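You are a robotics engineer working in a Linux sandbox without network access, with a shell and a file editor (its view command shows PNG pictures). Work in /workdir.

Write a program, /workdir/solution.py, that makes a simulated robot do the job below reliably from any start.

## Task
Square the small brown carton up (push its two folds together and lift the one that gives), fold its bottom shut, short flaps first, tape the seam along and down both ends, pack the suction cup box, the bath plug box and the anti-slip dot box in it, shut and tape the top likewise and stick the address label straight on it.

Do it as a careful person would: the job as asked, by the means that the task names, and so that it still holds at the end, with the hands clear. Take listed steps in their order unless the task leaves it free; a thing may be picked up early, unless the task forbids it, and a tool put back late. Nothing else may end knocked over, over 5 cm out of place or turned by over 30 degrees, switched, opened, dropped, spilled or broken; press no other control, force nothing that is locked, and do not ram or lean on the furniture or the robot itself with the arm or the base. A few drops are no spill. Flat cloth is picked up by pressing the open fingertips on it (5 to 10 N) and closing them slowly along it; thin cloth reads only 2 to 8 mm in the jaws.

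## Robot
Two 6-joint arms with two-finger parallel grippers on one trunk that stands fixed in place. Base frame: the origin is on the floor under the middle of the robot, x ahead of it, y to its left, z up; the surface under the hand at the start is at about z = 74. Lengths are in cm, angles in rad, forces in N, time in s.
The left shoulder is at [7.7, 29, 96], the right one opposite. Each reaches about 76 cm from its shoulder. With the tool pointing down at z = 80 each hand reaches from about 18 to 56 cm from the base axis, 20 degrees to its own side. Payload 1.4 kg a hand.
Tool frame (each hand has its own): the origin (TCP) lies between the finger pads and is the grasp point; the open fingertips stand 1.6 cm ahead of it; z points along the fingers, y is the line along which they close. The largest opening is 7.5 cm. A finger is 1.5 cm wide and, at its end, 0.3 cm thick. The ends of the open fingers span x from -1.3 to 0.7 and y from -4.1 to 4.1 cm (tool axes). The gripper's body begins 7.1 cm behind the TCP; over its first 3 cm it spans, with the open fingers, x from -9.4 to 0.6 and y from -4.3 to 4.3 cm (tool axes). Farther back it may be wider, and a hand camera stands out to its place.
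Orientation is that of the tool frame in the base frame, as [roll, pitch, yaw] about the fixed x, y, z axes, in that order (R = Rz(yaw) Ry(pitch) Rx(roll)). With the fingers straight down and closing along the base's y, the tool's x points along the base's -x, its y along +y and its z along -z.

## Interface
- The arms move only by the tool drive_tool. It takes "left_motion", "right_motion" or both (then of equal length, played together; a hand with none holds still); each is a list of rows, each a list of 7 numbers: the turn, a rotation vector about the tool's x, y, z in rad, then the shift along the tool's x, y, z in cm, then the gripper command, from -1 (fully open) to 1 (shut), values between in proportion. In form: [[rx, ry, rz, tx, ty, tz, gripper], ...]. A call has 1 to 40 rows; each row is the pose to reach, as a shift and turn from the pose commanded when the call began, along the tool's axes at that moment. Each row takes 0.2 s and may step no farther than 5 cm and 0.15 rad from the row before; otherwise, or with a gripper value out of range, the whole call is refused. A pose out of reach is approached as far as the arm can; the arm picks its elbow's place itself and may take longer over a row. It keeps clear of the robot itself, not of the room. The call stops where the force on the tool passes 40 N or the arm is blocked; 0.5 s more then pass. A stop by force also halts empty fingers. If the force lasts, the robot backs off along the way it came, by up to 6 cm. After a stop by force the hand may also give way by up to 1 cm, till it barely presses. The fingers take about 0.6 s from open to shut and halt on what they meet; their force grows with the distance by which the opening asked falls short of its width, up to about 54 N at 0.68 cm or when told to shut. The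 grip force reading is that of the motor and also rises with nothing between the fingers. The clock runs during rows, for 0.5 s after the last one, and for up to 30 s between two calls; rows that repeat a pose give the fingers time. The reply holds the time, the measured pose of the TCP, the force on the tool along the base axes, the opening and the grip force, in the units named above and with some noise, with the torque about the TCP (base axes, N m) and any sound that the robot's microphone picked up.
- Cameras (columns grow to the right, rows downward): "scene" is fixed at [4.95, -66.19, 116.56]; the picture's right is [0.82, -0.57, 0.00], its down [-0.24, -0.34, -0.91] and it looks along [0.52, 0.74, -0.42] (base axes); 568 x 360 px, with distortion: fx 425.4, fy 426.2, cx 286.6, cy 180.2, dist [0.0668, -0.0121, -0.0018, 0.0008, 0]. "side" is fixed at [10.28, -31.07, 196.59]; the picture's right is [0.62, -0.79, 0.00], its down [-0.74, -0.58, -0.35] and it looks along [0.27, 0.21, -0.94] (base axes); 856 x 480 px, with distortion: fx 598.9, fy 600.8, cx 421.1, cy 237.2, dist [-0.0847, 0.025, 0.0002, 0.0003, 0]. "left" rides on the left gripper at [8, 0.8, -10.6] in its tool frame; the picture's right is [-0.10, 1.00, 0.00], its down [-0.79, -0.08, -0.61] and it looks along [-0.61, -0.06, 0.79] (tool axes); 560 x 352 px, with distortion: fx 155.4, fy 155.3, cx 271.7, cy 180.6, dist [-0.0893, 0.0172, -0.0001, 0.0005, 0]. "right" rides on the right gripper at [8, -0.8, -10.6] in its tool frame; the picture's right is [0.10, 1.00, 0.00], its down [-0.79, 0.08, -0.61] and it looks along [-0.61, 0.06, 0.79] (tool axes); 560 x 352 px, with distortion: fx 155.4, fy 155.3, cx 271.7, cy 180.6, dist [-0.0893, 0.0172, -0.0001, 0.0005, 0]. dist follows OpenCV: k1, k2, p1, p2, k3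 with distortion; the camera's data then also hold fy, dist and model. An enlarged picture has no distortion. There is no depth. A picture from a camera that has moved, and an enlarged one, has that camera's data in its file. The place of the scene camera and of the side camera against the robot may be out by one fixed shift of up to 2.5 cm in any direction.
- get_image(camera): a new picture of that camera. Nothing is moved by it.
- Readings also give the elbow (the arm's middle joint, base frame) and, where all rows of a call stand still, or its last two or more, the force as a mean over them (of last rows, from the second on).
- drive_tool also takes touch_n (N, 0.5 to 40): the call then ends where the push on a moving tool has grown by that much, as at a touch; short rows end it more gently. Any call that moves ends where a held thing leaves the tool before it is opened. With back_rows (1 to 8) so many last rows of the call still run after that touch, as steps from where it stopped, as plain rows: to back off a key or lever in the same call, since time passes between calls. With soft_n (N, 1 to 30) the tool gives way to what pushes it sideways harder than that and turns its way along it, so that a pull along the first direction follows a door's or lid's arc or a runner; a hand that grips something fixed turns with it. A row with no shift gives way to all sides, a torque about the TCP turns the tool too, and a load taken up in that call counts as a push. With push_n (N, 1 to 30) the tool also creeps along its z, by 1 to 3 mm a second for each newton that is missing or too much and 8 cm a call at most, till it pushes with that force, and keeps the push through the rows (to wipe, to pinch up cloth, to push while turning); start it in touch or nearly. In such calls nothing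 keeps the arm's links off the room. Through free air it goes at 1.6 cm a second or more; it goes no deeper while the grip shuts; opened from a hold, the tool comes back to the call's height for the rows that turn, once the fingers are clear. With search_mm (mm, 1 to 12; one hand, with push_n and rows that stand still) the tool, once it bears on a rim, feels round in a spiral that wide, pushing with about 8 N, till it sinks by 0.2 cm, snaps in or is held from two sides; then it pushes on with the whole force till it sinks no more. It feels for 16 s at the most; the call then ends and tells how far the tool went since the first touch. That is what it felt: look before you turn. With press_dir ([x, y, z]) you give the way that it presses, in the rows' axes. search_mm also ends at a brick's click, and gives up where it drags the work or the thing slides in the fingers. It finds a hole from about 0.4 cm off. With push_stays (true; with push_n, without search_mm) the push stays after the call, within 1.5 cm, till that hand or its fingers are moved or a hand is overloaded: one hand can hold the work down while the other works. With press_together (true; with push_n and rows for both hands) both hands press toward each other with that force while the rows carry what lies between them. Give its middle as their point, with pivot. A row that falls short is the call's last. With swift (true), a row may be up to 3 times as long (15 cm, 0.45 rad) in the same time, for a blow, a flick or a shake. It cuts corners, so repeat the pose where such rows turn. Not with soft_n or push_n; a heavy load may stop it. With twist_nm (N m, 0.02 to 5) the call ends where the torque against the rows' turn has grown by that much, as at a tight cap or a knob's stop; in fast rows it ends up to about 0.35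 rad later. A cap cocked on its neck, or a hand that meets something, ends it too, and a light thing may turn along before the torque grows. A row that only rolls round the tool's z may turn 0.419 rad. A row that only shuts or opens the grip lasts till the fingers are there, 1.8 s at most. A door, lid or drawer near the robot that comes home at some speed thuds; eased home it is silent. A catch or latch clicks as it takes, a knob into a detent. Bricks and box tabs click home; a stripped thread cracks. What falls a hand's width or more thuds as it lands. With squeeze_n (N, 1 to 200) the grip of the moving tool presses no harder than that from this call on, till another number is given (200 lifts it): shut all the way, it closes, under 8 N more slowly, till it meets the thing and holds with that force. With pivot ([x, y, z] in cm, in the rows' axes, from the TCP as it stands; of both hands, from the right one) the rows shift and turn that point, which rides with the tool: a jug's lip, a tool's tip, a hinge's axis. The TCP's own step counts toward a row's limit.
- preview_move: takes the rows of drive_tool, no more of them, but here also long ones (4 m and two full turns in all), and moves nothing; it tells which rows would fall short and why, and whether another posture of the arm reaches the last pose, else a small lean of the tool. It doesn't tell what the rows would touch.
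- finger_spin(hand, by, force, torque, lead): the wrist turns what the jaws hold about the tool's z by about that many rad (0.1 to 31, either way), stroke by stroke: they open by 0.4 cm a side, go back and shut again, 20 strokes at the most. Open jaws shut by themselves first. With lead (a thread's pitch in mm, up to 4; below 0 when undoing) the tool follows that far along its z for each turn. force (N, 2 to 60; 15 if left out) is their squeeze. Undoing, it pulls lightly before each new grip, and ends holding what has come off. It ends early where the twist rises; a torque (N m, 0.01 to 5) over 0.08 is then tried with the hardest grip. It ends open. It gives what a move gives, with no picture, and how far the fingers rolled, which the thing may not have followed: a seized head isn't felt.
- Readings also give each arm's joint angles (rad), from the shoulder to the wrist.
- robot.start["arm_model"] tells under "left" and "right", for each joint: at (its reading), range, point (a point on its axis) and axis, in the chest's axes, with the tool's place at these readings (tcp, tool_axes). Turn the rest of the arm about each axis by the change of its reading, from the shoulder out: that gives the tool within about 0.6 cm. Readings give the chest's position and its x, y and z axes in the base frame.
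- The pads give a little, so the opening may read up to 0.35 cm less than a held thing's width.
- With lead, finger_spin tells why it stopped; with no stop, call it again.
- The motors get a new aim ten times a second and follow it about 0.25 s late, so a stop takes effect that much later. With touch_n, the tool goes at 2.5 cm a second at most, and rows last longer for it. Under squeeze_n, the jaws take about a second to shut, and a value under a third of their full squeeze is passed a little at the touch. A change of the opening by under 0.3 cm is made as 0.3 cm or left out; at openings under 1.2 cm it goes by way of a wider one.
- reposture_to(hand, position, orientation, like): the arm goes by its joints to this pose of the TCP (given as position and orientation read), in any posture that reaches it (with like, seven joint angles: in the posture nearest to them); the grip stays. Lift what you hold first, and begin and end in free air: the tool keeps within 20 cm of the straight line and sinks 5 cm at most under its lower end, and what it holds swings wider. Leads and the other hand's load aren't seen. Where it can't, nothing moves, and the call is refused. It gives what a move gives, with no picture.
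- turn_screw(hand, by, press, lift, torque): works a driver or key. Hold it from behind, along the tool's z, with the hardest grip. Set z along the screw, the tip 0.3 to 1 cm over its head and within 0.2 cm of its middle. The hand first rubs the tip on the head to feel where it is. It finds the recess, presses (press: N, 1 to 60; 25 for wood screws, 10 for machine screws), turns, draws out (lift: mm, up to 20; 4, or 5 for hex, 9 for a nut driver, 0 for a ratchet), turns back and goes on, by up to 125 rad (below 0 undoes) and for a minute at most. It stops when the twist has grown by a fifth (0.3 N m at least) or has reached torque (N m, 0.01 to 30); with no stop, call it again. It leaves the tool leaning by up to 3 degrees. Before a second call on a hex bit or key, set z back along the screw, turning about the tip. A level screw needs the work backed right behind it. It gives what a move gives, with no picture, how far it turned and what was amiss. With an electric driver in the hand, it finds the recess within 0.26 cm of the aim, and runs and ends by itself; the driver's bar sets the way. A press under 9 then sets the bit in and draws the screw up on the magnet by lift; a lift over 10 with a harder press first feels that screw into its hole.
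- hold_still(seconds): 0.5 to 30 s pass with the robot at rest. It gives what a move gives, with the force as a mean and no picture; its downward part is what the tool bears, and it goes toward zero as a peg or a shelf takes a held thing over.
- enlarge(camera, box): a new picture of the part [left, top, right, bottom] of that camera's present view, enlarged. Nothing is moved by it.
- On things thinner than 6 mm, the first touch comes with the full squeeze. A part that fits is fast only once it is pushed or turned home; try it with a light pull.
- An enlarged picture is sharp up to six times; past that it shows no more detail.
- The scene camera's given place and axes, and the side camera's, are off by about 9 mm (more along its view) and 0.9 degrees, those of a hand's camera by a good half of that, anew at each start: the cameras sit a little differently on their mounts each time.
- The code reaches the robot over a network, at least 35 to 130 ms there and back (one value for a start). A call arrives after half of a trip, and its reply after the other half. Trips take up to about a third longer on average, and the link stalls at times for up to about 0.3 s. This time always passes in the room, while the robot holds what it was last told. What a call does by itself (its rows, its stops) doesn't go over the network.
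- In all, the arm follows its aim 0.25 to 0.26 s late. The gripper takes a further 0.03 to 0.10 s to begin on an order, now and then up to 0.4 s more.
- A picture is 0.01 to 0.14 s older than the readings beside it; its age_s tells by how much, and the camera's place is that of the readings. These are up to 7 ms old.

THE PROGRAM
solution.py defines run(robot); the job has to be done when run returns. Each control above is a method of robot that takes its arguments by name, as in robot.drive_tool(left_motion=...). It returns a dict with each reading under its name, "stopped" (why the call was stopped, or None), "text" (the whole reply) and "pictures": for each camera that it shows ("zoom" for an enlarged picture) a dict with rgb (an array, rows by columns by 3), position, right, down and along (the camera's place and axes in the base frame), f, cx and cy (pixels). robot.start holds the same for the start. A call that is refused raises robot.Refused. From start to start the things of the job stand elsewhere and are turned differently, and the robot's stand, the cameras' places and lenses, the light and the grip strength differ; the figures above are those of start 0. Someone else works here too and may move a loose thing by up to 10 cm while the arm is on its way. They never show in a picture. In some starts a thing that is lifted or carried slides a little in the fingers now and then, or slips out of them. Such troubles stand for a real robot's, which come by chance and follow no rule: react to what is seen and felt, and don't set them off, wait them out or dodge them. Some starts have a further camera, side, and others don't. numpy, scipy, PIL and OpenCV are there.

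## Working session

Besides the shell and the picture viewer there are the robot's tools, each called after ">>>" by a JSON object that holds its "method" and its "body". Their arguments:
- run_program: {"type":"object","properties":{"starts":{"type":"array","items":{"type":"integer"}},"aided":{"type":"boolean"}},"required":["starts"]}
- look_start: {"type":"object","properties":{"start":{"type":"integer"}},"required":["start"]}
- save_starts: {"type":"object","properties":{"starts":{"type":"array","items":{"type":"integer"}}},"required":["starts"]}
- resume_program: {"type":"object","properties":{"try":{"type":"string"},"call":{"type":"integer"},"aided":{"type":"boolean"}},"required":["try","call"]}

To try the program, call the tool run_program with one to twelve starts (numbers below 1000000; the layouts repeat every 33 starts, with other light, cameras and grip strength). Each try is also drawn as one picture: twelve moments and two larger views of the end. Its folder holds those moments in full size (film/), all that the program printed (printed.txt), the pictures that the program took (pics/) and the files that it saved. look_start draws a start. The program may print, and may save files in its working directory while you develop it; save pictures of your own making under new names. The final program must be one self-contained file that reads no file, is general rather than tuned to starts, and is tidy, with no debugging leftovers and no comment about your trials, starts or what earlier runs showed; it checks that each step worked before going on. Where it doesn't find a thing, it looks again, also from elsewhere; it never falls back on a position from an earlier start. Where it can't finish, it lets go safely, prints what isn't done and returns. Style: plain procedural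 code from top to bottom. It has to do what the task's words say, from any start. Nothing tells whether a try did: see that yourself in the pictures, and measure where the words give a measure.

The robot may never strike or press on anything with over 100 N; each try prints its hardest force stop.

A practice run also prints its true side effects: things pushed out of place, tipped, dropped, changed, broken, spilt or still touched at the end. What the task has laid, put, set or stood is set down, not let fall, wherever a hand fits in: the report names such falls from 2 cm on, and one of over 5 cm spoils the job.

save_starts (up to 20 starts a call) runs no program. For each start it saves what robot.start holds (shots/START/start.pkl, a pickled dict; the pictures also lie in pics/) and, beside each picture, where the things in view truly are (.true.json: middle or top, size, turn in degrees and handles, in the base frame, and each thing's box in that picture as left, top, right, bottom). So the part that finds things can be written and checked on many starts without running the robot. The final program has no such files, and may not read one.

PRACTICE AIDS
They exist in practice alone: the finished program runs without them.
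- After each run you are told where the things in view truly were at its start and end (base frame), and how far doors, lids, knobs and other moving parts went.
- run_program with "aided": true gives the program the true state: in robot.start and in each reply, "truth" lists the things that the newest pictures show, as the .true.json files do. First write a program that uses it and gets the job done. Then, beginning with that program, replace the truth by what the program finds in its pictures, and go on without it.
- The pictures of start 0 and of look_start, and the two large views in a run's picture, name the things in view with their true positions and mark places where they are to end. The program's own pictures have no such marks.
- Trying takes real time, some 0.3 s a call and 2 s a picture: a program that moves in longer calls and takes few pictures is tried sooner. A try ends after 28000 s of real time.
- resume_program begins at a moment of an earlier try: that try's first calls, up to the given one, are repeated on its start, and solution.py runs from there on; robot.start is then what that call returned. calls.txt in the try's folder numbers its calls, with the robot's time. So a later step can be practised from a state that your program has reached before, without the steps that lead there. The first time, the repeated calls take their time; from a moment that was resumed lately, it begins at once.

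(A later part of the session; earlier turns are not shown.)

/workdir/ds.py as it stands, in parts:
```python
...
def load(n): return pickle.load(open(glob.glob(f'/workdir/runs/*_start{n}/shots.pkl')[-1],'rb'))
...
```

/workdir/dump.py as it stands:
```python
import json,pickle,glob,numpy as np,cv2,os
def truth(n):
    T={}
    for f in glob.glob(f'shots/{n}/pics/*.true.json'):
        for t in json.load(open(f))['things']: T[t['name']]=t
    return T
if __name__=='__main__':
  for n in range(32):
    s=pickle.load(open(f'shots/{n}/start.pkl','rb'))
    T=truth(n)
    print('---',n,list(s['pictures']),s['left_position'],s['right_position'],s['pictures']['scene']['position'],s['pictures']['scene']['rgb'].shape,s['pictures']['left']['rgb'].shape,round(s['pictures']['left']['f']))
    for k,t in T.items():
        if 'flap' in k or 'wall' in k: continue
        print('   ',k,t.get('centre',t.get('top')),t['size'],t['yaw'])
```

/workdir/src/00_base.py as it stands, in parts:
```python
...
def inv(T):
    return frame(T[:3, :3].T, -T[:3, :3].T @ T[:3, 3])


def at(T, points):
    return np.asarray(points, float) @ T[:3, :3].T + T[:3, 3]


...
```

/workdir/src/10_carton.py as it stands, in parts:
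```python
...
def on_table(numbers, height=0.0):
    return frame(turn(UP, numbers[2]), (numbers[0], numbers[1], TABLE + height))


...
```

```bash
cd /workdir && cat dev.py exp/all.py b.py k11.py; ls; ls tries 2>/dev/null | tail -12
```

```text
# ======== DEV HARNESS ========
import pickle, os, time, sys, traceback
np.set_printoptions(precision=2, suppress=True, linewidth=200)
_LOG = []
DRY = os.environ.get('DRY')
_REC = []
def log(*a):
    _LOG.append(" ".join(("%.2f" % x) if isinstance(x, float) else str(x) for x in a))
class Dev:
    def __init__(self, robot, n=0):
        self.r = robot; self.n = n; self.start = robot.start; self.Refused = robot.Refused
        self.truth = {t["name"].replace("small brown carton ", ""): t for t in robot.start.get("truth", [])}
        self.t = robot.start.get("time", 0)
    def __getattr__(self, name):
        f = getattr(self.r, name)
        def call(**kw):
            self.n += 1
            r = f(**kw)
            if "truth" in r:
                self.truth = {t["name"].replace("small brown carton ", ""): t for t in r["truth"]}
            self.t = r.get("time", self.t)
            _REC.append((self.n, name, {k: v for k, v in kw.items() if "motion" not in k}, {k: v for k, v in r.items() if k != "pictures"}, {h: S["aim"][h].copy() for h in S.get("aim", {})}))
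            extra = [l for l in r["text"].split("\n") if l.split(":")[0] not in ("time", "chest position", "chest axes") and not l.startswith(("left_", "right_")) and "joints allow" not in l and "stops so far" not in l]
            if name not in ("enlarge", "get_image", "preview_move") and extra:
                log("   #%d" % self.n, name, " | ".join(extra)[:260])
            return r
        return call
def state(robot, tag="", hands=HANDS):
    out = "#%d t%.0f %s" % (robot.n, robot.t, tag)
    for h in hands:
        P, A = S["pose"][h], S["aim"][h]
        out += " %s p%s e%s a%.1f F%s g%.1f" % (h[0].upper(), P[:3, 3].round(1), (P[:3, 3] - A[:3, 3]).round(1), math.degrees(apart(P, A)[1]), S["force"][h].round(0).astype(int), S["gap"][h])
    log(out)
def angles(robot):
    T = robot.truth
    g = lambda k: "%4.0f" % T[k]["now"] if k in T else "   ?"
    ins = T.get("inside", {})
    log("     wall", g("left wall"), g("right wall"), "| bot LRFB", *[g(s + " bottom flap") for s in ("left", "right", "front", "back")], "| top", *[g(s + " top flap") for s in ("left", "right", "front", "back")], "| in", ins.get("top"), ins.get("yaw"))
def dev_project(cam, P):
    d = np.atleast_2d(P) - cam["position"]
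    z = d @ cam["along"]
    return np.c_[cam["f"] * (d @ cam["right"]) / z + cam["cx"], cam["f"] * (d @ cam["down"]) / z + cam["cy"]], z
def snap(robot, tag, centre=None, size=22, cams=("scene",)):
    for c in cams:
        if c in HANDS:
            pic = robot.get_image(camera=c)["pictures"][c]
        else:
            cam = S["dev_cams"].get(c)
            if cam is None: continue
            uv, z = dev_project(cam, centre if centre is not None else S["dev_centre"])
            r = cam["f"] * size / z[0]
            H, W = cam["shape"][:2]
            box = [max(0, uv[0, 0] - r), max(0, uv[0, 1] - r * .62), min(W, uv[0, 0] + r), min(H, uv[0, 1] + r * .62)]
            try:
                pic = robot.enlarge(camera=c, box=[int(b) for b in box])["pictures"]["zoom"]
            except robot.Refused as e:
                log("snap refused", e); continue
        cv2.imwrite("s%03d_%s_%s.jpg" % (robot.n, tag, c), pic["rgb"][:, :, ::-1], [cv2.IMWRITE_JPEG_QUALITY, 92])
def checkpoint(robot, tag):
    keep = plain_state()
    pickle.dump((robot.n, keep), open("ck_%s.pkl" % tag, "wb"))
    _LOG[-1] += " ck %s call %d" % (tag, robot.n)
def run(robot):
    t0 = time.time()
    if RESUME:
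        n, old = pickle.loads(RESUME)
        restore_state(old)
        robot = Dev(robot, n)
        if not robot.truth:
            robot.preview_move(left_motion=[[0, 0, 0, 0, 0, 0, S["grip"]["left"]]])
    else:
        begin(robot)
        S["dev_cams"] = {c: dict({k: v for k, v in p.items() if k != "rgb"}, shape=p["rgb"].shape) for c, p in robot.start["pictures"].items()}
        robot = Dev(robot)
    try:
        experiment(robot)
    except Exception:
        log(traceback.format_exc()[-900:])
    log("real time %.0f s, calls %d, sim %.0f s" % (time.time() - t0, robot.n, robot.t))
    open("log.txt", "w").write("\n".join(_LOG) + "\n")
    pickle.dump(_REC, open("rec.pkl", "wb"))
def true_flat(robot):
    ins = robot.truth["inside"]
    R = turn(UP, ins["yaw"] + 90)
    p = vec(*ins["top"][:2], 74) + R[:, 0] * 4.5
    return frame(R, p)
def hzoom(robot, tag, hand, centre, size):
    pic = robot.get_image(camera=hand)["pictures"][hand]
    cam = {k: np.array(v) for k, v in pic.items() if k != "rgb"}
    uv, z = dev_project(cam, centre)
    r = cam["f"] * size / z[0]
    H, W = pic["rgb"].shape[:2]
    box = [max(0, uv[0, 0] - r), max(0, uv[0, 1] - r * .62), min(W, uv[0, 0] + r), min(H, uv[0, 1] + r * .62)]
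    pic = robot.enlarge(camera=hand, box=[int(b) for b in box])["pictures"]["zoom"]
    cv2.imwrite("s%03d_%s_%s.jpg" % (robot.n, tag, hand), pic["rgb"][:, :, ::-1], [cv2.IMWRITE_JPEG_QUALITY, 92])
def tr(robot, *names):
    for k, t in robot.truth.items():
        if any(n in k for n in names): log("     ", *[b for a, b in t.items() if a not in ("box", "size")], *(("in carton", at(inv(C), t["centre"]).round(1)) if k in GOODS and (C := true_carton(robot)[0]) is not None else ()))
def true_carton(robot):
    """true carton in the frame of the first half (z to the true bottom, x to the true back), or of the second"""
    T = robot.truth
    th = T["left wall"]["now"] if "left wall" in T else T["right wall"]["now"] if "right wall" in T else 180 - T["back wall"]["now"] if "back wall" in T else S.get("dev_theta", 90)
    S["dev_theta"] = th
    a, b, flaps = [], [], {}
    for s, name in enumerate(("back", "front", "left", "right")):
        if name + " wall" in T: a.append(wall(s, th)[0]); b.append(T[name + " wall"]["centre"])
        for e, end in ((1, "bottom"), (-1, "top")):
            t = T.get("%s %s flap" % (name, end))
            if t:
                flaps[s, e] = t["now"]; h, _, d, _, _ = flap(s, th, t["now"], e)
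                a += [h, h + d * 3.8]; b += [t["pivot"], t["centre"]]
    a, b = np.array(a), np.array(b)
    if len(a) < 4: log("true_carton: too few parts"); return None, th, flaps
    R = Rotation.align_vectors(b - b.mean(0), a - a.mean(0))[0].as_matrix()
    C = frame(R, b.mean(0) - R @ a.mean(0))
    if S.get("lower flaps"):
        return C @ frame(turn((0, 1, 0), 180)), 180 - th, {((1, 0, 2, 3)[s], -e): v for (s, e), v in flaps.items()}
    return C, th, flaps
def carton_state(robot, tag=""):
    if not robot.truth: return None, 90, {}
    C, th, fl = true_carton(robot)
    g = lambda e: " ".join("%3.0f" % fl[s, e] if (s, e) in fl else "  ?" for s in SIDES)
    low = max([abs(v - S.get("lower flaps", 0)) for (s, e), v in fl.items() if e < 0] + [0])
    log("  %s wall %.0f | %s |%s" % (tag, th, g(1), " LOW " + g(-1) if low > 6 else ""), *(() if C is None else (C[:3, 3].round(1), "yaw %.0f tip %.0f" % (yaw_of(C[:3, 1]) - 90, math.degrees(math.acos(C[2, 2]))))))
    return C, th, fl
def jmove(robot, hand, *poses, **kw):
    path, A = [], S["aim"][hand]
    for T in poses:
        if slack(hand, T) < 0: log("SLACK", hand, slack(hand, T), joints(hand, T))
        path += joint_path(hand, A, T); A = T
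    return drive(robot, {hand: path}, **kw)
def both(robot, L, R, cm=2.5, rad=0.11, **kw):
    pl, pr = [S["aim"]["left"]], [S["aim"]["right"]]
    for A, B in zip(L, R):
        n = max(len(line(pl[-1], A, cm, rad)), len(line(pr[-1], B, cm, rad)))
        pl += line(pl[-1], A, cm, rad, n); pr += line(pr[-1], B, cm, rad, n)
    return drive(robot, {"left": pl[1:], "right": pr[1:]}, **kw)
class Fixed:
    def __init__(self, *blocks): self.blocks = list(blocks)
    def __call__(self, numbers): return self.blocks
def room0():
    S["things"] = {}; S.pop("room", None)
    for name, numbers in (("suction cup box", (30.2, 14.2, -61)), ("bath plug box", (47.3, 17.1, 116)), ("anti-slip dot box", (32.8, 26.1, 164))):
        add_thing(name, goods_shape(name), numbers)
    for name, b in {"table": block(frame(None, (50, 0, 64)), (200, 200, 20)), "feeder": block(frame(turn(UP, -78), (64.1, 15, 77.7)), (12, 11.8, 7.5)), "wall": block(frame(None, (30, 59, 100)), (200, 20, 200)),
        "leaflet": block(frame(turn(UP, 3) @ turn((0, 1, 0), 27), (66.5, -14, 87)), (1, 42, 30))}.items():
        add_thing(name, Fixed(b), ())
    S.setdefault("load", {})
def true_numbers(robot, tag=""):
    C, th, fl = carton_state(robot, tag)
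    if C is None: return None
    old = numbers_of("carton"); R = C[:3, :3] @ turn((0, 1, 0), old[8]).T
    if R[2, 2] < 0.95: log("!! posture is off", R[2, 2]); return None
    return vec(C[0, 3], C[1, 3], yaw_of(R[:, 0]), th, *[fl.get((s, 1), old[4 + s]) for s in SIDES], old[8])
def see_carton(robot, tag=""):
    n = true_numbers(robot, tag)
    if n is not None and not (DRY and "carton" in S["things"]):
        if "carton" in S["things"]: _LOG[-1] += " off %s" % (numbers_of("carton") - n)[:3].round(1)
        add_thing("carton", carton_shape, n)
def skew0():
    set_skew("left", skew_for("left", [0.4, 0.6, -0.6, -4.0, -1.3, 1.3], vec(0, -0.4, -0.1)))
    set_skew("right", skew_for("right", [0.1, 0, 1.0, -0.2, -0.8, -0.5], vec(0, -0.3, -0.2)))
def gun_state(robot, key):
    B = S["B"]; G = inv(B) @ S["pose"]["right"] @ inv(S["held"]["right"]["grip"])
    t = robot.truth.get("blue tape gun", {}); c = at(B @ G, (-3.6, -0.75, 2.9)); i = robot.truth.get("inside", {})
    log("#%d" % robot.n, "roll", np.round(key, 1), "->", at(G, ROLLER).round(1), "%.0f" % math.degrees(math.atan2(G[0, 0], -G[2, 0])), *(("gun", (B[:3, :3].T @ (vec(*t["centre"]) - c)).round(1)) if t else ()), *(("box", at(inv(B), i["top"])[:2].round(1)) if i else ()))
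def boxes_state(robot):
    C = true_carton(robot)[0] if robot.truth else None
    if C is not None: log("  boxes", *["%s %s %.0f" % (k[:4], at(inv(C), t["centre"]).round(1), wrap(t["yaw"] - yaw_of(C[:3, 1]), 180)) for k, t in robot.truth.items() if k in GOODS and np.abs(at(inv(C), t['centre'])[:2]).max() < 12])


def true_look(robot, *names):
    if "carton" in names: see_carton(robot)
    for k in names:
        if k in GOODS and k in robot.truth and not DRY: t = robot.truth[k]; log("      believed - true", numbers_of(k) - (*t["centre"][:2], t["yaw"])); numbers_of(k)[:] = *t["centre"][:2], t["yaw"]
def look_from(robot, hand, target, side, dist=22):
    best = None
    for R in leanings(75, range(0, 360, 20)):
        v = R @ vec(-0.61, 0, 0.79)
        for d in (dist, dist + 6):
            T = frame(R, target + unit(side) * d - R @ vec(8, 0, -10.6)); w = -v @ unit(side)
            if w > 0.85 and (best is None or w > best[0]) and margin(hand, T, room(), None, 7.5) > 2 and between(balls(hand, T), standing(other(hand))) > 3: best = w, T
    travel(robot, hand, best[1])
def begin_step(robot, title):
    S["step"] = [s[0] for s in steps()].index(title)
    if "carton" in S["things"]: S["dev_centre"] = carton()[0][:3, 3]
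    log("! ====", S["step"], title, "t%.0f" % robot.t)
    if not DRY: checkpoint(robot, "s%d" % S["step"])
def true_place(robot, name):
    T = robot.truth
    if name == "carton": return true_numbers(robot)
    if name in GOODS and name in T: return vec(*T[name]["centre"][:2], T[name]["yaw"])
    if name == "gun" and "blue tape gun" in T: t = T["blue tape gun"]; return vec(*at(on_table((*t["centre"][:2], t["yaw"])), (3.6, .75, 0))[:2], t["yaw"])
    if name == "feeder" and "address label" in T: t = T["address label"]; return vec(*t["centre"][:2], t["yaw"] + 90)
def plain_state():
    strip = lambda k, t: dict(t, shape=None if k in GOODS or k == "in hand" else t["shape"].__name__)
    return dict(S, views={}, things={k: strip(k, t) for k, t in S["things"].items()}, held={h: strip(t["name"], t) for h, t in S["held"].items()})
def restore_state(old):
    S.clear(); S.update(heard=[]); S.update(old)
    for k, t in list(S["things"].items()) + [(t["name"], t) for t in S["held"].values()]:
        t["shape"] = goods_shape(k) if k in GOODS else globals().get(t["shape"])
_PICS = []
def keep_look(robot, name, views, before=None, found=()):
    for k in ([name] if name != "survey" else ("carton", "gun", "feeder", *GOODS)):
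        t = S["things"][k]; n = len(_LOG); true = true_place(robot, k) if robot.truth else None
        if k == "carton" and true is not None: del _LOG[n:]
        d = None if true is None else t["numbers"] - true
        if d is not None: d[2] = wrap(d[2], 180)
        moved = isinstance(before, dict) and np.abs((t["numbers"] - before["numbers"])[:8] / vec(1, 1, 4, 4, 8, 8, 8, 8)[:len(t["numbers"])]).max() > 1
        if moved or not isinstance(before, dict) or not well_seen(k) or len(found) > 1 or (d is not None and np.abs(d[:8] / vec(.8, .8, 3, 4, 10, 10, 16, 16)[:len(d)]).max() > 1):
            log("#%d see" % robot.n, k[:7], t["numbers"][:2].round(1), t["numbers"][2:].round(1 if k == "in hand" else 0), *(() if d is None else ("err", d[:2].round(1), d[2:8].round().astype(int))), "s%.0f n%d d%.2f" % (100 * t["share"], t["count"], t["doubt"][:2].max()), *([[int(100 * quality(f)) for f in found]] * (len(found) > 1)))
    if not DRY:
        pickle.dump((name, plain_state(), before if isinstance(before, (str, type(None))) else before["numbers"], [v["dev"] for v in views], robot.truth), open("look_%03d_%s.pkl" % (robot.n, name[:4]), "wb"))


_make_view = make_view
def make_view(camera, picture):
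    return dict(_make_view(camera, picture), dev=(camera, dict(picture, rgb=cv2.imencode(".jpg", picture["rgb"], [1, 97, cv2.IMWRITE_JPEG_SAMPLING_FACTOR, cv2.IMWRITE_JPEG_SAMPLING_FACTOR_444])[1]), {k: dict(S[k]) for k in ("read", "pose", "gap", "load", "skew")}))
def flap_state(robot, angle, lags, forces):
    if not robot.truth: return
    C, th, fl = true_carton(robot)
    log("  flap %d:" % angle, *["%.0f" % fl.get((s, 1), -99) for s in SIDES], "lag", np.round(list(lags.values()), 1), "F", np.round(list(forces.values()), 1), *(() if C is None else ((C - carton()[0])[:2, 3].round(1),)))
def experiment(robot):
    left = carry_out(robot, steps()[S.get("step", 0):])
    log("LEFT", [s[0] for s in left][:1])
#!/usr/bin/env python3
# usage: b.py exp/NAME.py [RUNNO:CHECKPOINT]  -> builds solution.py for a dev run
import sys,glob,pickle
src="".join(open(f).read()+"\n\n" for f in sorted(glob.glob('/workdir/src/*.py')) if not f.endswith('99_main.py'))
res='RESUME = None\n'; info=dict(start=0,dir=None)
if len(sys.argv)>2:
    r,c=sys.argv[2].split(':'); r,*s=r.split('/'); d=glob.glob(f'/workdir/runs/{int(r):03d}_start{s[0] if s else "*"}')[0]
    b=open(f'{d}/ck_{c}.pkl','rb').read(); res=f'RESUME = {b!r}\n'
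    info=dict(start=int(d.split('start')[-1]),dir=d,call=pickle.loads(b)[0])
    print('resume try',d.split('/')[-1],'call',pickle.loads(b)[0])
code=src+open('/workdir/dev.py').read()+res+open(sys.argv[1]).read()
compile(code,'solution.py','exec')
open('/workdir/solution.py','w').write(code)
pickle.dump(info,open('/workdir/v/last_build.pkl','wb'))
exec(open('/workdir/lab.py').read())
n,old=pickle.load(open('/workdir/runs/068_start135/ck_s7.pkl','rb')); restore_state(old)
far=fixtures()
def rep(place,name,key,way=-1):
    C=resting(place,STANDING,90); PACKING[name]=key
    bl=carton_blocks(C,90)
    F=stowing(C,'right',name,way); T=[f@packing_grip(name,1) for f in F]
    if min(slack('right',t) for t in T)<0: return 'unreach'
    w=GOODS[name][1][1]
    Ts=T[2:]+[shifted(T[-1],UP*2),shifted(T[-1],UP*4)]
    d=[min(distances(balls('right',t,w+0.8),packed([bl[3*s],bl[3*s+2]])).min() for t in Ts) for s in SIDES]
    return 'r%.1f F%.1f N%.1f L%.1f R%.1f'%(min(margin('right',t,far) for t in T),*d)
places=[vec(42,-12,46),vec(42,-10,52),vec(42,-6,52)]
for name,keys in (("suction cup box",[(-0.8,0,7,.3,4),(-1.8,0,0,0.3,4),(-2,0,-3,0.3,4),(-2.2,0,-6,.3,4)]),
  ("bath plug box",[(4.1,7.1,22,-3,21),(3.4,7.1,14,-3,21),(3.6,7.1,16,-3,21),(3.2,7.1,12,-3,21),(3.6,7.0,16,-3,18),(3.6,6.8,16,-3,15)]),
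  ("anti-slip dot box",[(3.9,-4.4,18,4.5,7),(3.3,-4.4,12,4.5,7),(3.0,-4.4,9,4.5,7)])):
    for k in keys: print(name[:4],k,*[rep(p,name,k) for p in places],sep=' | ')
a.py
b.py
c.py
calib.py
dev.py
dry.py
ds.py
dump.py
ed.py
exp
f.py
fitk.py
k1.py
k10.py
k11.py
k12.py
k13.py
k14.py
k15.py
k16.py
k17.py
k1b.py
k2.py
k3.py
k4.py
k5.py
k6.py
k7.py
k8.py
k9.py
l.py
lab.py
lay.py
lk.py
m.py
old
pics
plan.py
q.py
r.py
runs
see.py
shots
solution.py
src
start0
sweep13.txt
top.py
v
vis.py
```

```bash
cd /workdir && for s in 135 142 145 147 149; do echo == $s; grep -E "flap (75|90|110|130):|pinched|==== (2|9) |see carton" runs/070_start$s/log.txt | awk '/==== (2|9) /{c=9} c-->0' | cut -c1-150 | head -24; done
```

```text
== 135
! ==== 2 fold the short bottom flaps t154 ck s2 call 73
#97 t196 pinched L p[40.5 -7.1 91.9] e[ 0.2 -0.4  0.9] a1.9 F[ 0  0 -2] g0.2
#104 see carton [42.1 -3.7] [46. 87.  0. -0.  1.  1. -0.] err [0.1 0.2] [ 0  0  0 -1 -1  2] s81 n272 d0.11 [75, 22]
#108 see carton [42.1 -3.7] [46. 87.  3. -0.  1.  1. -0.] err [0.1 0.2] [ 0  0  2 -1  0  2] s85 n241 d0.10 [78, 38]
  flap 75: -2 -2 76 78 lag [-0.3 -0.4] F [5.  6.2] [-0.   0.1]
  flap 90: -2 -2 92 98 lag [-0.5 -0.6] F [4. 5.] [-0.1  0.1]
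  flap 110: -2 -2 109 117 lag [-0.2 -0.5] F [3.5 4. ] [-0.1  0.1]
  flap 130: -2 -2 135 136 lag [-0.9 -0.4] F [2.  3.2] [-0.2  0. ]
  pinched wall 87 |  -2  -2 164 165 | [41.9 -3.8 86.6] yaw 47 tip 0
! ==== 9 fold the short top flaps t715 ck s9 call 416
  flap 75: 0 0 77 79 lag [-0.4 -0.5] F [5.3 4.8] [ 0.2 -0.2]
  flap 90: 0 0 94 94 lag [-0.5 -0.4] F [4.2 3.9] [ 0.2 -0.2]
  flap 110: -99 0 113 109 lag [-0.4 -0. ] F [3.4 3.8] [ 0.2 -0.2]
  flap 130: -99 0 132 132 lag [-0.4 -0.3] F [2.6 3.2] [ 0.2 -0.2]
  pinched wall 93 |   ?   0 149 144 | [ 42.4 -10.5  79.2] yaw 51 tip 0
#438 see carton [ 42.4 -10.2] [51. 93.  3. -1. 20. 15. -0.] err [-0.   0.3] [  0   0   3  -2 -68 -71] s93 n276 d0.09 [83, 86, 86, 84]
#446 see carton [ 42.2 -10.2] [51. 93.  2. -1. 27. 17. -0.] err [-0.2  0.3] [  0   0   2  -1 -62 -68] s94 n312 d0.09 [87, 86, 86, 87, 88, 71, 78, 59, 
#446 see carton [ 42.2 -10.2] [51. 93.  2. -1. 30. 19. -0.] err [-0.2  0.3] [  0   0   2  -1 -58 -66] s93 n310 d0.09
== 142
! ==== 2 fold the short bottom flaps t152 ck s2 call 70
#78 t178 pinched L p[39.  -3.3 91.7] e[ 0.1 -0.4  0.7] a1.5 F[0 0 0] g0.3
#85 see carton [41.8 -7.5] [45. 84.  1.  0. -0.  1.  0.] err [-0.  -0.2] [-1  1  0  0  0  1] s93 n319 d0.07 [87, 26]
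#89 see carton [41.8 -7.5] [45. 84.  2.  0. -0.  1.  0.] err [-0.  -0.2] [-1  0  0  0  0  1] s94 n337 d0.07 [88, 23]
  flap 75: -2 -2 80 80 lag [-0.6 -0.7] F [5.4 6.1] [-0.2  0.7]
  flap 90: -2 -2 95 94 lag [-0.6 -0.6] F [4.2 4.9] [-0.3  0.7]
  flap 110: -2 -2 113 113 lag [-0.4 -0.4] F [3.5 4.1] [-0.3  0.7]
  flap 130: -2 -2 136 134 lag [-0.7 -0.4] F [2.1 3.2] [-0.3  0.7]
  pinched wall 84 |  -2  -2 165 166 | [41.6 -6.9 86.6] yaw 46 tip 0
! ==== 9 fold the short top flaps t640 ck s9 call 390
  flap 75: 0 0 79 76 lag [-0.4 -0.4] F [5.  4.6] [0.1 0.2]
  flap 90: 0 0 92 90 lag [-0.2 -0.3] F [4.6 4. ] [0.1 0.2]
  flap 110: -99 0 115 108 lag [-0.6 -0.1] F [3.5 3.8] [0.1 0.2]
  flap 130: -99 0 134 129 lag [-0.5 -0.2] F [2.5 3.4] [0.1 0.2]
  pinched wall 93 |   ?   0 149 144 | [42.1 -9.9 79.2] yaw 52 tip 0
#412 see carton [ 41.9 -10.1] [52. 93. -0. -0. 90. 90. -0.] err [-0.1 -0.2] [ 0  0  0 -1 -1 -1] s86 n277 d0.07 [80, 81, 82, 80]
#435 see carton [ 41.7 -10.4] [53. 93. 51. 51. 87. 92. -0.] err [-0.1 -0.2] [-1  1 -1 -1 -1  3] s92 n283 d0.06 [85, 73, 79]
#453 see carton [ 41.7 -10.4] [53. 93. 94. 93. 85. 89. -0.] err [-0.2 -0.3] [ 0  0  3  3 -5 -1] s93 n242 d0.07 [85, 86, 82]
== 145
! ==== 2 fold the short bottom flaps t156 ck s2 call 75
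#82 t177 pinched L p[29.5 -6.5 94.4] e[ 0.3 -0.8  1.6] a3.3 F[ 1  1 -3] g0.3
#89 see carton [40.3 -8.5] [46. 80.  3.  4. -1.  3.  0.] err [ 0.  -0.1] [-1  1  9  3 -1  3] s77 n219 d0.09 [70, 18]
#93 see carton [40.2 -8.4] [46. 80. -7.  4. -1.  2.  0.] err [-0. -0.] [-1  0  0  3 -1  2] s85 n258 d0.08 [78, 23]
  flap 75: -11 -2 80 80 lag [-0.5 -0.7] F [7.8 5.7] [-0.6  0.8]
  flap 90: -11 -2 104 90 lag [-1.4 -0.2] F [5.  5.2] [-0.6  0.9]
  flap 110: -11 -2 122 115 lag [-1.2 -0.6] F [2.5 4.1] [-0.6  0.9]
  flap 130: -11 -2 133 137 lag [-0.3 -0.6] F [2. 3.] [-0.6  0.9]
  pinched wall 81 | -11  -2 164 164 | [40.2 -8.  86.7] yaw 47 tip 0
! ==== 9 fold the short top flaps t690 ck s9 call 412
  flap 75: 0 0 78 79 lag [-0.3 -0.6] F [5.2 3.9] [0.1 0.1]
  flap 90: 0 0 92 91 lag [-0.2 -0.3] F [4.8 3.3] [0.1 0.1]
  flap 110: -99 0 118 106 lag [-0.7  0.2] F [3.3 3.6] [0.1 0.1]
  flap 130: -99 0 140 128 lag [-0.8 -0.1] F [2.  3.4] [0.1 0.1]
  pinched wall 93 |   ?   0 150 144 | [ 42.4 -11.8  79.2] yaw 46 tip 0
#434 see carton [ 42.3 -11.8] [45. 93. -0.  1. 87. 85. -0.] err [-0.1 -0. ] [-1  0 -1  1 -1 -1] s82 n230 d0.09 [75, 76, 76, 74]
#457 see carton [ 42.4 -11.9] [48. 93. 51. 51. 87. 86. -0.] err [-0.1  0. ] [-1  1 -1 -1 -1 -2] s90 n308 d0.07 [84, 72, 79]
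#476 see carton [ 42.3 -11.9] [47. 93. 93. 90. 88. 89. -0.] err [-0.1 -0.1] [-1  1  2  0 -2 -1] s91 n219 d0.08 [83, 80, 75]
== 147
! ==== 2 fold the short bottom flaps t163 ck s2 call 72
#80 t191 pinched L p[33.6 -0.5 91.8] e[ 0.2 -0.4  0.8] a1.2 F[ 0  0 -2] g0.3
#87 see carton [39.7 -5.6] [46. 86.  1. -0.  0.  1.  0.] err [ 0.  -0.2] [0 0 0 0 0 1] s87 n421 d0.07 [82, 17]
#92 see carton [39.7 -5.6] [46. 86.  2. -0.  0.  0.  0.] err [-0.  -0.2] [0 0 0 0 0 0] s87 n389 d0.07 [82, 31]
  flap 75: -2 -2 80 79 lag [-0.5 -0.5] F [5.4 6.1] [-0.1  0.6]
  flap 90: -2 -2 95 96 lag [-0.4 -0.5] F [4.6 5. ] [-0.2  0.6]
  flap 110: -2 -2 119 115 lag [-0.8 -0.4] F [3.1 4.2] [-0.2  0.6]
  flap 130: -2 -2 136 135 lag [-0.5 -0.4] F [2.1 3.4] [-0.2  0.6]
  pinched wall 86 |  -2  -2 165 162 | [39.8 -5.1 86.6] yaw 44 tip 0
! ==== 9 fold the short top flaps t852 ck s9 call 432
  flap 75: -1 0 79 77 lag [-0.3 -0.3] F [4.4 4.1] [0.  0.4]
  flap 90: -1 0 93 92 lag [-0.2 -0.3] F [4.  3.5] [0.  0.4]
  flap 110: -99 0 113 111 lag [-0.3 -0.1] F [3.3 3.4] [0.  0.4]
  flap 130: -99 0 136 132 lag [-0.7 -0.2] F [2.  2.9] [0.  0.4]
  pinched wall 93 |   ?   0 150 137 | [ 41.8 -10.6  79.2] yaw 40 tip 0
#454 see carton [ 41.8 -10.9] [39. 93. -1.  1. 87. 84. -0.] err [ 0.  -0.3] [ 0  0  0  1 -3 -2] s83 n221 d0.10 [76, 77, 76, 77]
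#478 see carton [ 41.9 -10.7] [39. 93. 53. 50. 86. 82. -0.] err [-0.  -0.3] [ 0  1  1 -2 -3 -6] s93 n248 d0.07 [85, 74, 72]
#497 see carton [ 41.9 -10.7] [39. 93. 92. 92. 86. 88. -0.] err [-0.  -0.3] [ 0  1  2  1 -5 -2] s79 n155 d0.10 [69, 72, 68]
== 149
! ==== 2 fold the short bottom flaps t136 ck s2 call 54
#79 t185 pinched L p[ 30.4 -15.8  92.9] e[ 0.2 -0.4  1. ] a1.9 F[-1  0 -1] g0.3
#86 see carton [39.9 -5.7] [46. 87. -4.  0. -1.  1.  0.] err [ 0.2 -0.2] [ 0  0  0  0 -1  1] s88 n366 d0.08 [83, 23]
#90 see carton [39.9 -5.6] [46. 87. -4.  0. -1.  1.  0.] err [ 0.1 -0.2] [ 0  0 -1  0 -1  1] s87 n356 d0.07 [82, 30]
  flap 75: -5 -3 73 79 lag [-0.  -0.4] F [5.8 5. ] [-0.1  0.5]
  flap 90: -5 -2 92 94 lag [-0.5 -0.3] F [4.7 4.3] [-0.2  0.6]
  flap 110: -5 -2 113 112 lag [-0.6 -0.2] F [3.6 3.8] [-0.2  0.6]
  flap 130: -5 -2 139 133 lag [-1.  -0.3] F [2.  3.3] [-0.2  0.6]
  pinched wall 86 |  -5  -2 165 163 | [39.8 -5.3 86.6] yaw 47 tip 0
! ==== 9 fold the short top flaps t773 ck s9 call 428
  flap 75: -3 0 78 79 lag [-0.5 -0.5] F [5.  4.8] [-0.1  0.3]
  flap 90: -3 0 91 93 lag [-0.3 -0.4] F [4.4 4.1] [-0.1  0.3]
  flap 110: -99 0 112 110 lag [-0.5 -0.2] F [3.5 3.7] [-0.1  0.3]
  flap 130: -99 0 134 132 lag [-0.7 -0.4] F [2.1 3. ] [-0.1  0.3]
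  pinched wall 93 |   ?   0 149 144 | [42.4 -9.9 79.2] yaw 52 tip 0
#450 see carton [ 42.6 -10.2] [51. 93. -3.  1. 86. 86. -0.] err [ 0.2 -0.3] [ 0  0  0  0 -2  0] s83 n194 d0.11 [75, 74, 74, 75]
#472 see carton [ 42.4 -10.2] [53. 92. 51. 51. 85. 86. -0.] err [ 0.  -0.2] [ 0  1 -1  0 -3 -2] s92 n292 d0.06 [86, 75, 73]
#490 see carton [ 42.5 -10.3] [53. 92. 95. 86. 89. 88. -0.] err [ 0.2 -0.3] [ 0  1  6 -4 -1 -2] s83 n150 d0.08 [73, 70, 65]
```

```bash
cd /workdir && python - <<'E'
import json,glob,numpy as np,math
for n in range(0,33):
    fs=glob.glob(f'shots/{n}/pics/*.true.json')
    T={}
    for f in fs:
        d=json.load(open(f))
        for t in (d if isinstance(d,list) else d.get('things',[])): T[t['name']]=t
    if not T: continue
    if n==0: print(list(T))
    tb=[t for k,t in T.items() if 'table' in k or 'bench' in k or 'desk' in k]
    door=[t for k,t in T.items() if 'door' in k or 'lever' in k]
    if n==0: print(tb,door)
    print(n,[(t['name'],t.get('centre',t.get('top')),t.get('handle')) for t in door], [(t.get('top',t.get('centre')),t['yaw']) for t in tb][:1])
E
ls runs/070_start149/*down* runs/070_start147/*down* runs/070_start142/*down*; grep -nE "snap|rip" runs/070_start149/log.txt | cut -c1-140 | tail -50
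```

```text
['suction cup box', 'small brown carton inside', 'bath plug box', 'anti-slip dot box', 'address label', 'small brown carton left bottom flap', 'small brown carton front bottom flap', 'small brown carton back bottom flap', 'small brown carton left wall', 'small brown carton right bottom flap', 'small brown carton back wall', 'small brown carton right wall', 'small brown carton left top flap', 'small brown carton front top flap', 'small brown carton back top flap', 'label feeder']
[] []
0 [] []
1 [] []
2 [] []
3 [] []
4 [] []
5 [] []
6 [] []
7 [('door lever', [17.4, 46.2, 102.1], None)] []
8 [] []
9 [('door lever', [15.1, 57.7, 102.1], None)] []
10 [] []
11 [('door', [34.7, 64.3, 99.9], None)] []
12 [] []
13 [('door lever', [13.3, 50.7, 102.1], None)] []
14 [] []
15 [] []
16 [('door lever', [1.4, 57.2, 102.1], None)] []
17 [] []
18 [('door lever', [5.0, 55.2, 102.1], None)] []
19 [] []
20 [('door lever', [25.8, 47.3, 102.1], None)] []
21 [] []
22 [] []
23 [] []
24 [] []
25 [('door lever', [4.8, 51.0, 102.1], None)] []
26 [] []
27 [] []
28 [] []
29 [] []
30 [] []
31 [] []
runs/070_start142/s194_down_scene.jpg
runs/070_start142/s475_down_scene.jpg
runs/070_start147/s197_down_scene.jpg
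runs/070_start147/s519_down_scene.jpg
runs/070_start147/s579_down_scene.jpg
runs/070_start147/s640_down_scene.jpg
runs/070_start149/s190_down_scene.jpg
runs/070_start149/s514_down_scene.jpg
runs/070_start149/s573_down_scene.jpg
runs/070_start149/s632_down_scene.jpg
27:#62 t158 gripped L p[32.6  8.  77.2] e[ 0.3 -0.1  0.1] a0.4 F[-2  0  1] g5.1
60:#141 t296 gripped R p[ 42.9 -56.2  76.5] e[ 0.2 -0.1  0.1] a0.6 F[-2  1  0] g2.2
61:#158 t318 gripped R p[ 41.  -59.1  76.3] e[-0.2  0.1 -0.1] a0.4 F[-1  0  2] g2.2
67:   #174 drive_tool heard: rip
69:   #175 drive_tool heard: rip
73:   #178 drive_tool heard: rip, rip, rip
75:   #183 drive_tool heard: rip, rip, rip
77:   #184 drive_tool heard: rip
80:   #187 drive_tool heard: rip
82:   #188 drive_tool heard: rip
87:   #193 drive_tool heard: snap
97:#216 t440 gripped L p[53.2  8.3 76.8] e[0.2 0.1 0.7] a0.9 F[-2  1  6] g6.1
113:#270 t535 gripped R p[31.8 18.3 77.1] e[0.1 0.2 0.2] a0.5 F[ 1 -1  1] g5.1
114:#287 t562 gripped R p[ 31.1 -54.3  77.1] e[-0.2  0.1 -0.2] a0.5 F[ 0 -1  1] g5.1
123:#319 t605 gripped L p[56.8 26.2 76.6] e[ 0.6 -0.2  0.1] a1.0 F[-2  0  1] g5.4
125:#340 t639 gripped R p[ 32.9 -27.   76.3] e[-0.4 -0.  -0.2] a0.8 F[ 0 -1  1] g5.4
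133:#369 t678 gripped L p[36.5 26.5 76.5] e[ 0.  -0.1  0.1] a0.5 F[-1  0  0] g4.4
140:#386 t716 gripped L p[36.  26.5 76.2] e[-0.2 -0.  -0.2] a0.3 F[1 0 1] g4.4
142:#408 t749 gripped R p[28.  16.7 76.4] e[ 0.1 -0.1  0.1] a0.3 F[2 1 2] g4.4
175:#480 t863 gripped R p[ 41.8 -59.5  76.4] e[-0.1  0.1 -0. ] a0.5 F[-1  0  2] g2.2
181:   #496 drive_tool heard: rip
183:   #497 drive_tool heard: rip
188:   #501 drive_tool heard: rip, rip
190:   #506 drive_tool heard: rip, rip, rip
192:   #507 drive_tool heard: rip
196:   #511 drive_tool heard: rip
198:   #512 drive_tool heard: rip
200:   #513 drive_tool heard: snap, rip
204:   #517 drive_tool heard: snap
209:#540 t998 gripped R p[ 41.7 -59.3  76.3] e[-0.1  0.  -0.1] a0.3 F[ 0 -1  3] g2.2
215:   #556 drive_tool heard: rip
217:   #557 drive_tool heard: rip
222:   #561 drive_tool heard: rip, rip, rip
224:   #566 drive_tool heard: rip, rip, rip
226:   #567 drive_tool heard: rip
229:   #570 drive_tool heard: rip
231:   #571 drive_tool heard: rip
233:   #572 drive_tool heard: snap, rip
237:   #576 drive_tool heard: snap
242:#599 t1131 gripped R p[ 42.8 -59.8  76.5] e[-0.1  0.   0.1] a0.3 F[-2  0  3] g2.2
248:   #615 drive_tool heard: rip
250:   #616 drive_tool heard: rip
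255:   #620 drive_tool heard: rip, rip
257:   #625 drive_tool heard: rip, rip, rip
259:   #626 drive_tool heard: rip
263:   #630 drive_tool heard: rip
265:   #631 drive_tool heard: rip
269:   #635 drive_tool heard: snap
275:#653 t1230 gripped R p[ 42.3 -60.1  76.4] e[0.  0.  0.2] a0.3 F[0 0 2] g2.2
```

```bash
cd /workdir && sed -n 192,208p runs/070_start149/log.txt | cut -c1-150; sed -n 77,90p runs/070_start149/log.txt | cut -c1-150; python - <<'E'
import cv2,numpy as np
fs=['070_start142/s475','070_start149/s514','070_start147/s519','070_start149/s190']
ims=[cv2.resize(cv2.imread(f'/workdir/runs/{f}_down_scene.jpg'),(640,400)) for f in fs]
cv2.imwrite('/workdir/v/m.jpg',np.vstack([np.hstack(ims[:2]),np.hstack(ims[2:])]))
E
```

```text
   #507 drive_tool heard: rip
#507 roll [ 11.5   1.2 -48.    0.   -4. ] -> [10.8  0.2  1.3] -49 gun [ 0.4 -0.1 -0.4]
#508 roll [ 12.    1.2 -48.    0.   -4. ] -> [11.4  0.1  1.2] -49 gun [ 0.4 -0.1 -0.4]
#509 roll [ 12.    1.2 -48.    1.   -4. ] -> [13.8 -0.5 -0.2] -44 gun [ 0.4 -0.  -0.4]
   #511 drive_tool heard: rip
#511 roll [ 12.5  -2.  -48.   -6.   -1. ] -> [12.4  0.1 -2.1] -48 gun [ 0.9 -0.1 -0.4]
   #512 drive_tool heard: rip
#512 roll [ 12.5  -5.  -48.   -6.    0. ] -> [12.4 -0.1 -4.7] -48 gun [ 0.8 -0.1 -0.4]
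   #513 drive_tool heard: snap, rip
#513 roll [ 12.5  -5.  -48.   -6.   -2. ] -> [12.5  0.5 -5.8] -48 gun [ 0.7 -0.1 -0.3]
#515 roll [ 13.  -5. -48.   0.   0.] -> [13.7 -0.5 -5. ] -47 gun [ 0.5 -0.1 -0.5]
#516 roll [ 19.5  -5.  -18.    0.    0. ] -> [19.4  0.4 -5.5] -18 gun [ 0.5  0.  -0.4]
   #517 drive_tool heard: snap
#517 roll [ 19.5   6.  -10.    0.    0. ] -> [19.7 -0.1  6.2] -10 gun [ 1.   0.  -0.4]
#525 see carton [ 42.4 -10.2] [53. 92. 95. 87. 90. 86. -0.] err [ 0.1 -0.3] [ 0  0  5 -3  0 -4] s90 n181 d0.08 [80, 73, 75, 78]
!! FAILED tape the top the tape does not hold the seam
#533 see carton [ 42.4 -10.2] [53. 92. 96. 92. 90. 84. -0.] err [ 0.1 -0.3] [ 0  0  5  2  0 -6] s91 n249 d0.08 [84, 58, 59, 53, 57, 68, 72, 79, 84, 35
   #184 drive_tool heard: rip
#184 roll [ 11.5   1.2 -48.    0.   -4. ] -> [11.   0.1  1.3] -49 gun [ 0.7 -0.  -0.6] box [ 0.5 -0.1]
#185 roll [ 12.    1.2 -48.    0.   -4. ] -> [12.5  0.4  0.3] -46 gun [ 0.7 -0.1 -0.6] box [ 0.5 -0.1]
   #187 drive_tool heard: rip
#187 roll [ 12.5  -2.  -48.   -6.   -1. ] -> [12.1  0.1 -1.8] -48 gun [ 1.1  0.  -0.6] box [ 0.5 -0.1]
   #188 drive_tool heard: rip
#188 roll [ 12.5  -5.  -48.   -6.    0. ] -> [12.2 -0.  -4.5] -48 gun [ 1.  -0.1 -0.5] box [ 0.5 -0.1]
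#189 roll [ 12.5  -5.  -48.   -6.   -2. ] -> [12.3  0.2 -5.4] -48 gun [ 0.9  0.  -0.5] box [ 0.5 -0.1]
#191 roll [ 13.  -5. -48.   0.   0.] -> [13.3 -0.3 -4.8] -47 gun [ 0.6  0.  -0.7] box [ 0.5 -0.1]
#192 roll [ 19.5  -5.  -18.    0.    0. ] -> [19.4  0.1 -5. ] -18 gun [ 0.6  0.1 -0.5] box [ 0.5 -0.1]
   #193 drive_tool heard: snap
#193 roll [ 19.5   6.  -10.    0.    0. ] -> [19.6 -0.   6.5] -10 gun [ 1.2  0.1 -0.5] box [ 0.5 -0.1]
#201 see carton [39.8 -5.6] [46. 87. 93. 90. 97. 97.  0.] err [ 0.  -0.3] [1 0 2 0 0 0] s90 n203 d0.07 [81, 67, 66, 71]
  shows tape [0.69 0.7  0.36]
```

View /workdir/v/m.jpg

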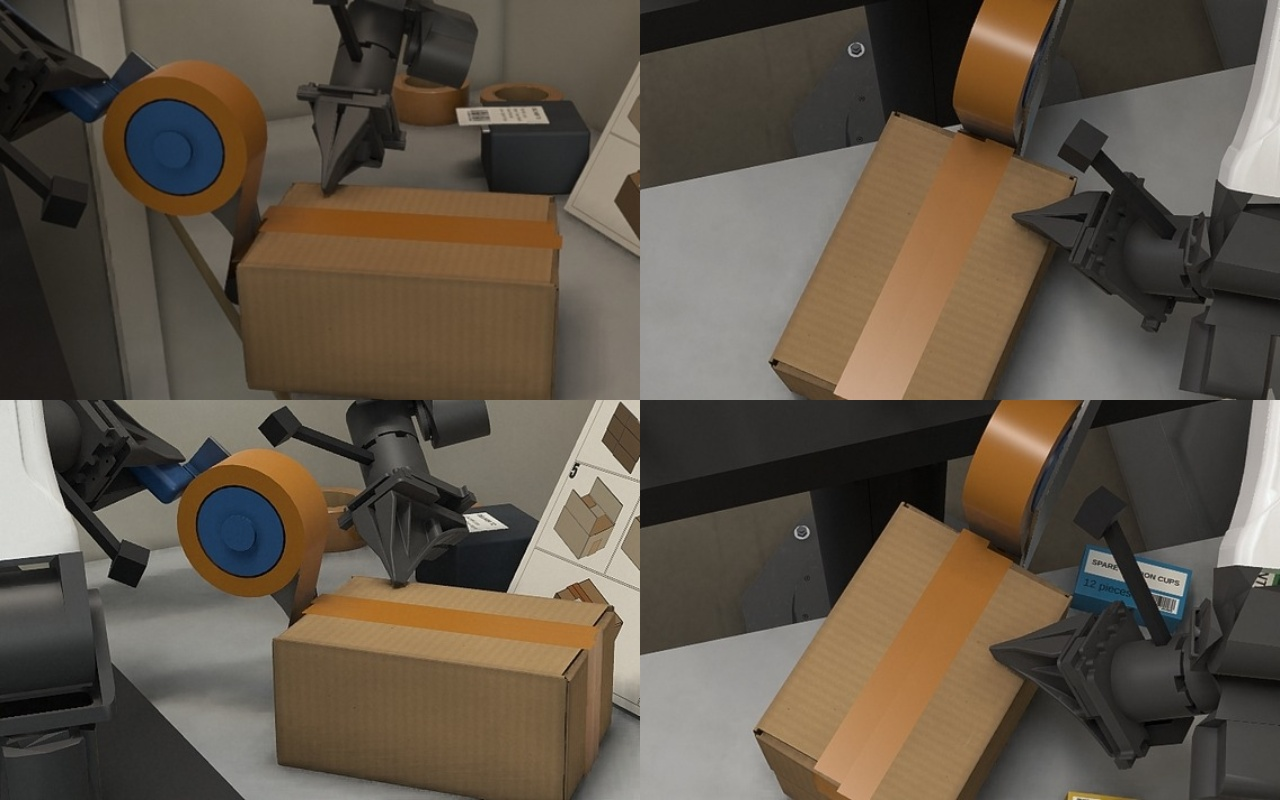

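```bash
cd /workdir && cat lab.py | head -30; python - <<'E'
exec(open('/workdir/lab.py').read())
import glob
for d in sorted(glob.glob('runs/07*')+glob.glob('runs/069*')+glob.glob('runs/068*')):
    try: n,old=pickle.load(open(d+'/ck_s1.pkl','rb'))
    except Exception as e: continue
    tb=old['things']['table']['numbers']
    rec=pickle.load(open(d+'/rec.pkl','rb'))
    seen={}
    for r in rec:
        for t in r[3].get('truth',[]):
            if 'carton' not in t['name']: seen.setdefault(t['name'],t)
    print(d[-8:],[(k,at(inv(on_table(tb)),t.get('centre',t.get('top'))).round(0),t.get('size')) for k,t in seen.items() if not any(w in k for w in ('box','label','gun'))])
E
```

```text
# loads src + dev helpers for offline planning tests
import glob,os,pickle
os.environ['DRY']='1'
exec(compile("".join(open(f).read()+"\n\n" for f in sorted(glob.glob('/workdir/src/*.py')))+open('/workdir/dev.py').read(),'all','exec'))
from dump import truth
class Still:
    def __init__(s,n): s.start=pickle.load(open('/workdir/shots/%d/start.pkl'%n,'rb'))
def why(hand,T,far,near,gap,touching):
    q=joints(hand,T)
    if q is None: return 'reach'
    B=balls(hand,T,gap); d=distances(B,far); n=distances(B[touching:],near) if near else np.array([9])
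    return 'q%s far %.1f(%d) near %.1f(%d)'%(q.round(2),d.min(),d.argmin(),n.min(),n.argmin()+touching)
def set_room(n,only=None):
    begin(Still(n)); R=pickle.load(open('/workdir/v/rooms.pkl','rb'))[n]
    S['lower flaps']=0; R['carton']=np.r_[R['carton'],LYING]
    for k,v in R.items():
        if only is None or k in only: add_thing(k,goods_shape(k) if k in GOODS else globals()[k.split()[-1]+'_shape'],v)
start132 [('door lever', array([-42.,  66.,  28.]), None), ('wrapping paper stack', array([  8., -54.,   1.]), [14.2, 30.0, 2.5]), ('spare tape roll', array([20., 43.,  2.]), [11.0, 11.0, 4.8]), ('leaflet', array([17., -4., 13.]), [42.0, 19.3, 26.5])]
start135 [('door lever', array([-43.,  66.,  28.]), None), ('wrapping paper stack', array([  9., -54.,   1.]), [14.2, 30.0, 2.5]), ('spare tape roll', array([19., 44.,  2.]), [11.0, 11.0, 4.8]), ('leaflet', array([18., -3., 13.]), [42.0, 19.3, 26.5]), ('door', array([-72.,  66.,  26.]), None)]
start139 [('door lever', array([-43.,  65.,  28.]), None), ('leaflet', array([17., -3., 13.]), [42.0, 19.3, 26.5]), ('wrapping paper stack', array([  9., -54.,   1.]), [14.2, 30.0, 2.5]), ('spare tape roll', array([11., 55.,  2.]), [11.0, 11.0, 4.8])]
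start142 [('door lever', array([-43.,  66.,  28.]), None), ('wrapping paper stack', array([  9., -53.,   1.]), [14.2, 30.0, 2.5]), ('spare tape roll', array([19., 44.,  2.]), [11.0, 11.0, 4.8]), ('leaflet', array([18., -3., 13.]), [42.0, 19.3, 26.5])]
start145 [('door lever', array([-43.,  67.,  28.]), None), ('leaflet', array([17., -2., 13.]), [42.0, 19.3, 26.5]), ('wrapping paper stack', array([  9., -53.,   1.]), [14.2, 30.0, 2.5]), ('spare tape roll', array([11., 56.,  2.]), [11.0, 11.0, 4.8])]
start135 [('door lever', array([-43.,  66.,  28.]), None), ('leaflet', array([18., -3., 13.]), [42.0, 19.3, 26.5]), ('wrapping paper stack', array([  9., -54.,   1.]), [14.2, 30.0, 2.5]), ('spare tape roll', array([19., 44.,  2.]), [11.0, 11.0, 4.8]), ('door', array([-72.,  66.,  26.]), None)]
start139 [('door lever', array([-43.,  65.,  28.]), None), ('leaflet', array([17., -3., 13.]), [42.0, 19.3, 26.5]), ('wrapping paper stack', array([  9., -54.,   1.]), [14.2, 30.0, 2.5]), ('spare tape roll', array([11., 55.,  2.]), [11.0, 11.0, 4.8]), ('door', array([-72.,  65.,  26.]), None)]
start142 [('door lever', array([-43.,  66.,  28.]), None), ('wrapping paper stack', array([  9., -53.,   1.]), [14.2, 30.0, 2.5]), ('spare tape roll', array([19., 44.,  2.]), [11.0, 11.0, 4.8]), ('leaflet', array([19., -3., 13.]), [42.0, 19.3, 26.5]), ('door', array([-72.,  66.,  26.]), None)]
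start145 [('door lever', array([-43.,  67.,  28.]), None), ('leaflet', array([17., -3., 13.]), [42.0, 19.3, 26.5]), ('wrapping paper stack', array([  9., -53.,   1.]), [14.2, 30.0, 2.5]), ('spare tape roll', array([11., 55.,  2.]), [11.0, 11.0, 4.8])]
start146 [('door lever', array([-43.,  66.,  28.]), None), ('wrapping paper stack', array([  8., -54.,   1.]), [14.2, 30.0, 2.5]), ('leaflet', array([18., -4., 13.]), [42.0, 19.3, 26.5]), ('spare tape roll', array([19., 43.,  2.]), [11.0, 11.0, 4.8]), ('door', array([-72.,  66.,  26.]), None)]
start147 [('door lever', array([-43.,  67.,  28.]), None), ('leaflet', array([17., -3., 13.]), [42.0, 19.3, 26.5]), ('spare tape roll', array([20., 45.,  2.]), [11.0, 11.0, 4.8]), ('wrapping paper stack', array([  9., -53.,   1.]), [14.2, 30.0, 2.5])]
start148 [('leaflet', array([17., -2., 13.]), [42.0, 19.3, 26.5]), ('spare tape roll', array([20., 44.,  2.]), [11.0, 11.0, 4.8]), ('wrapping paper stack', array([  9., -53.,   1.]), [14.2, 30.0, 2.5]), ('door lever', array([-43.,  67.,  28.]), None)]
start149 [('door lever', array([-42.,  67.,  28.]), None), ('wrapping paper stack', array([  8., -53.,   1.]), [14.2, 30.0, 2.5]), ('spare tape roll', array([20., 44.,  2.]), [11.0, 11.0, 4.8]), ('leaflet', array([17., -3., 13.]), [42.0, 19.3, 26.5])]
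```

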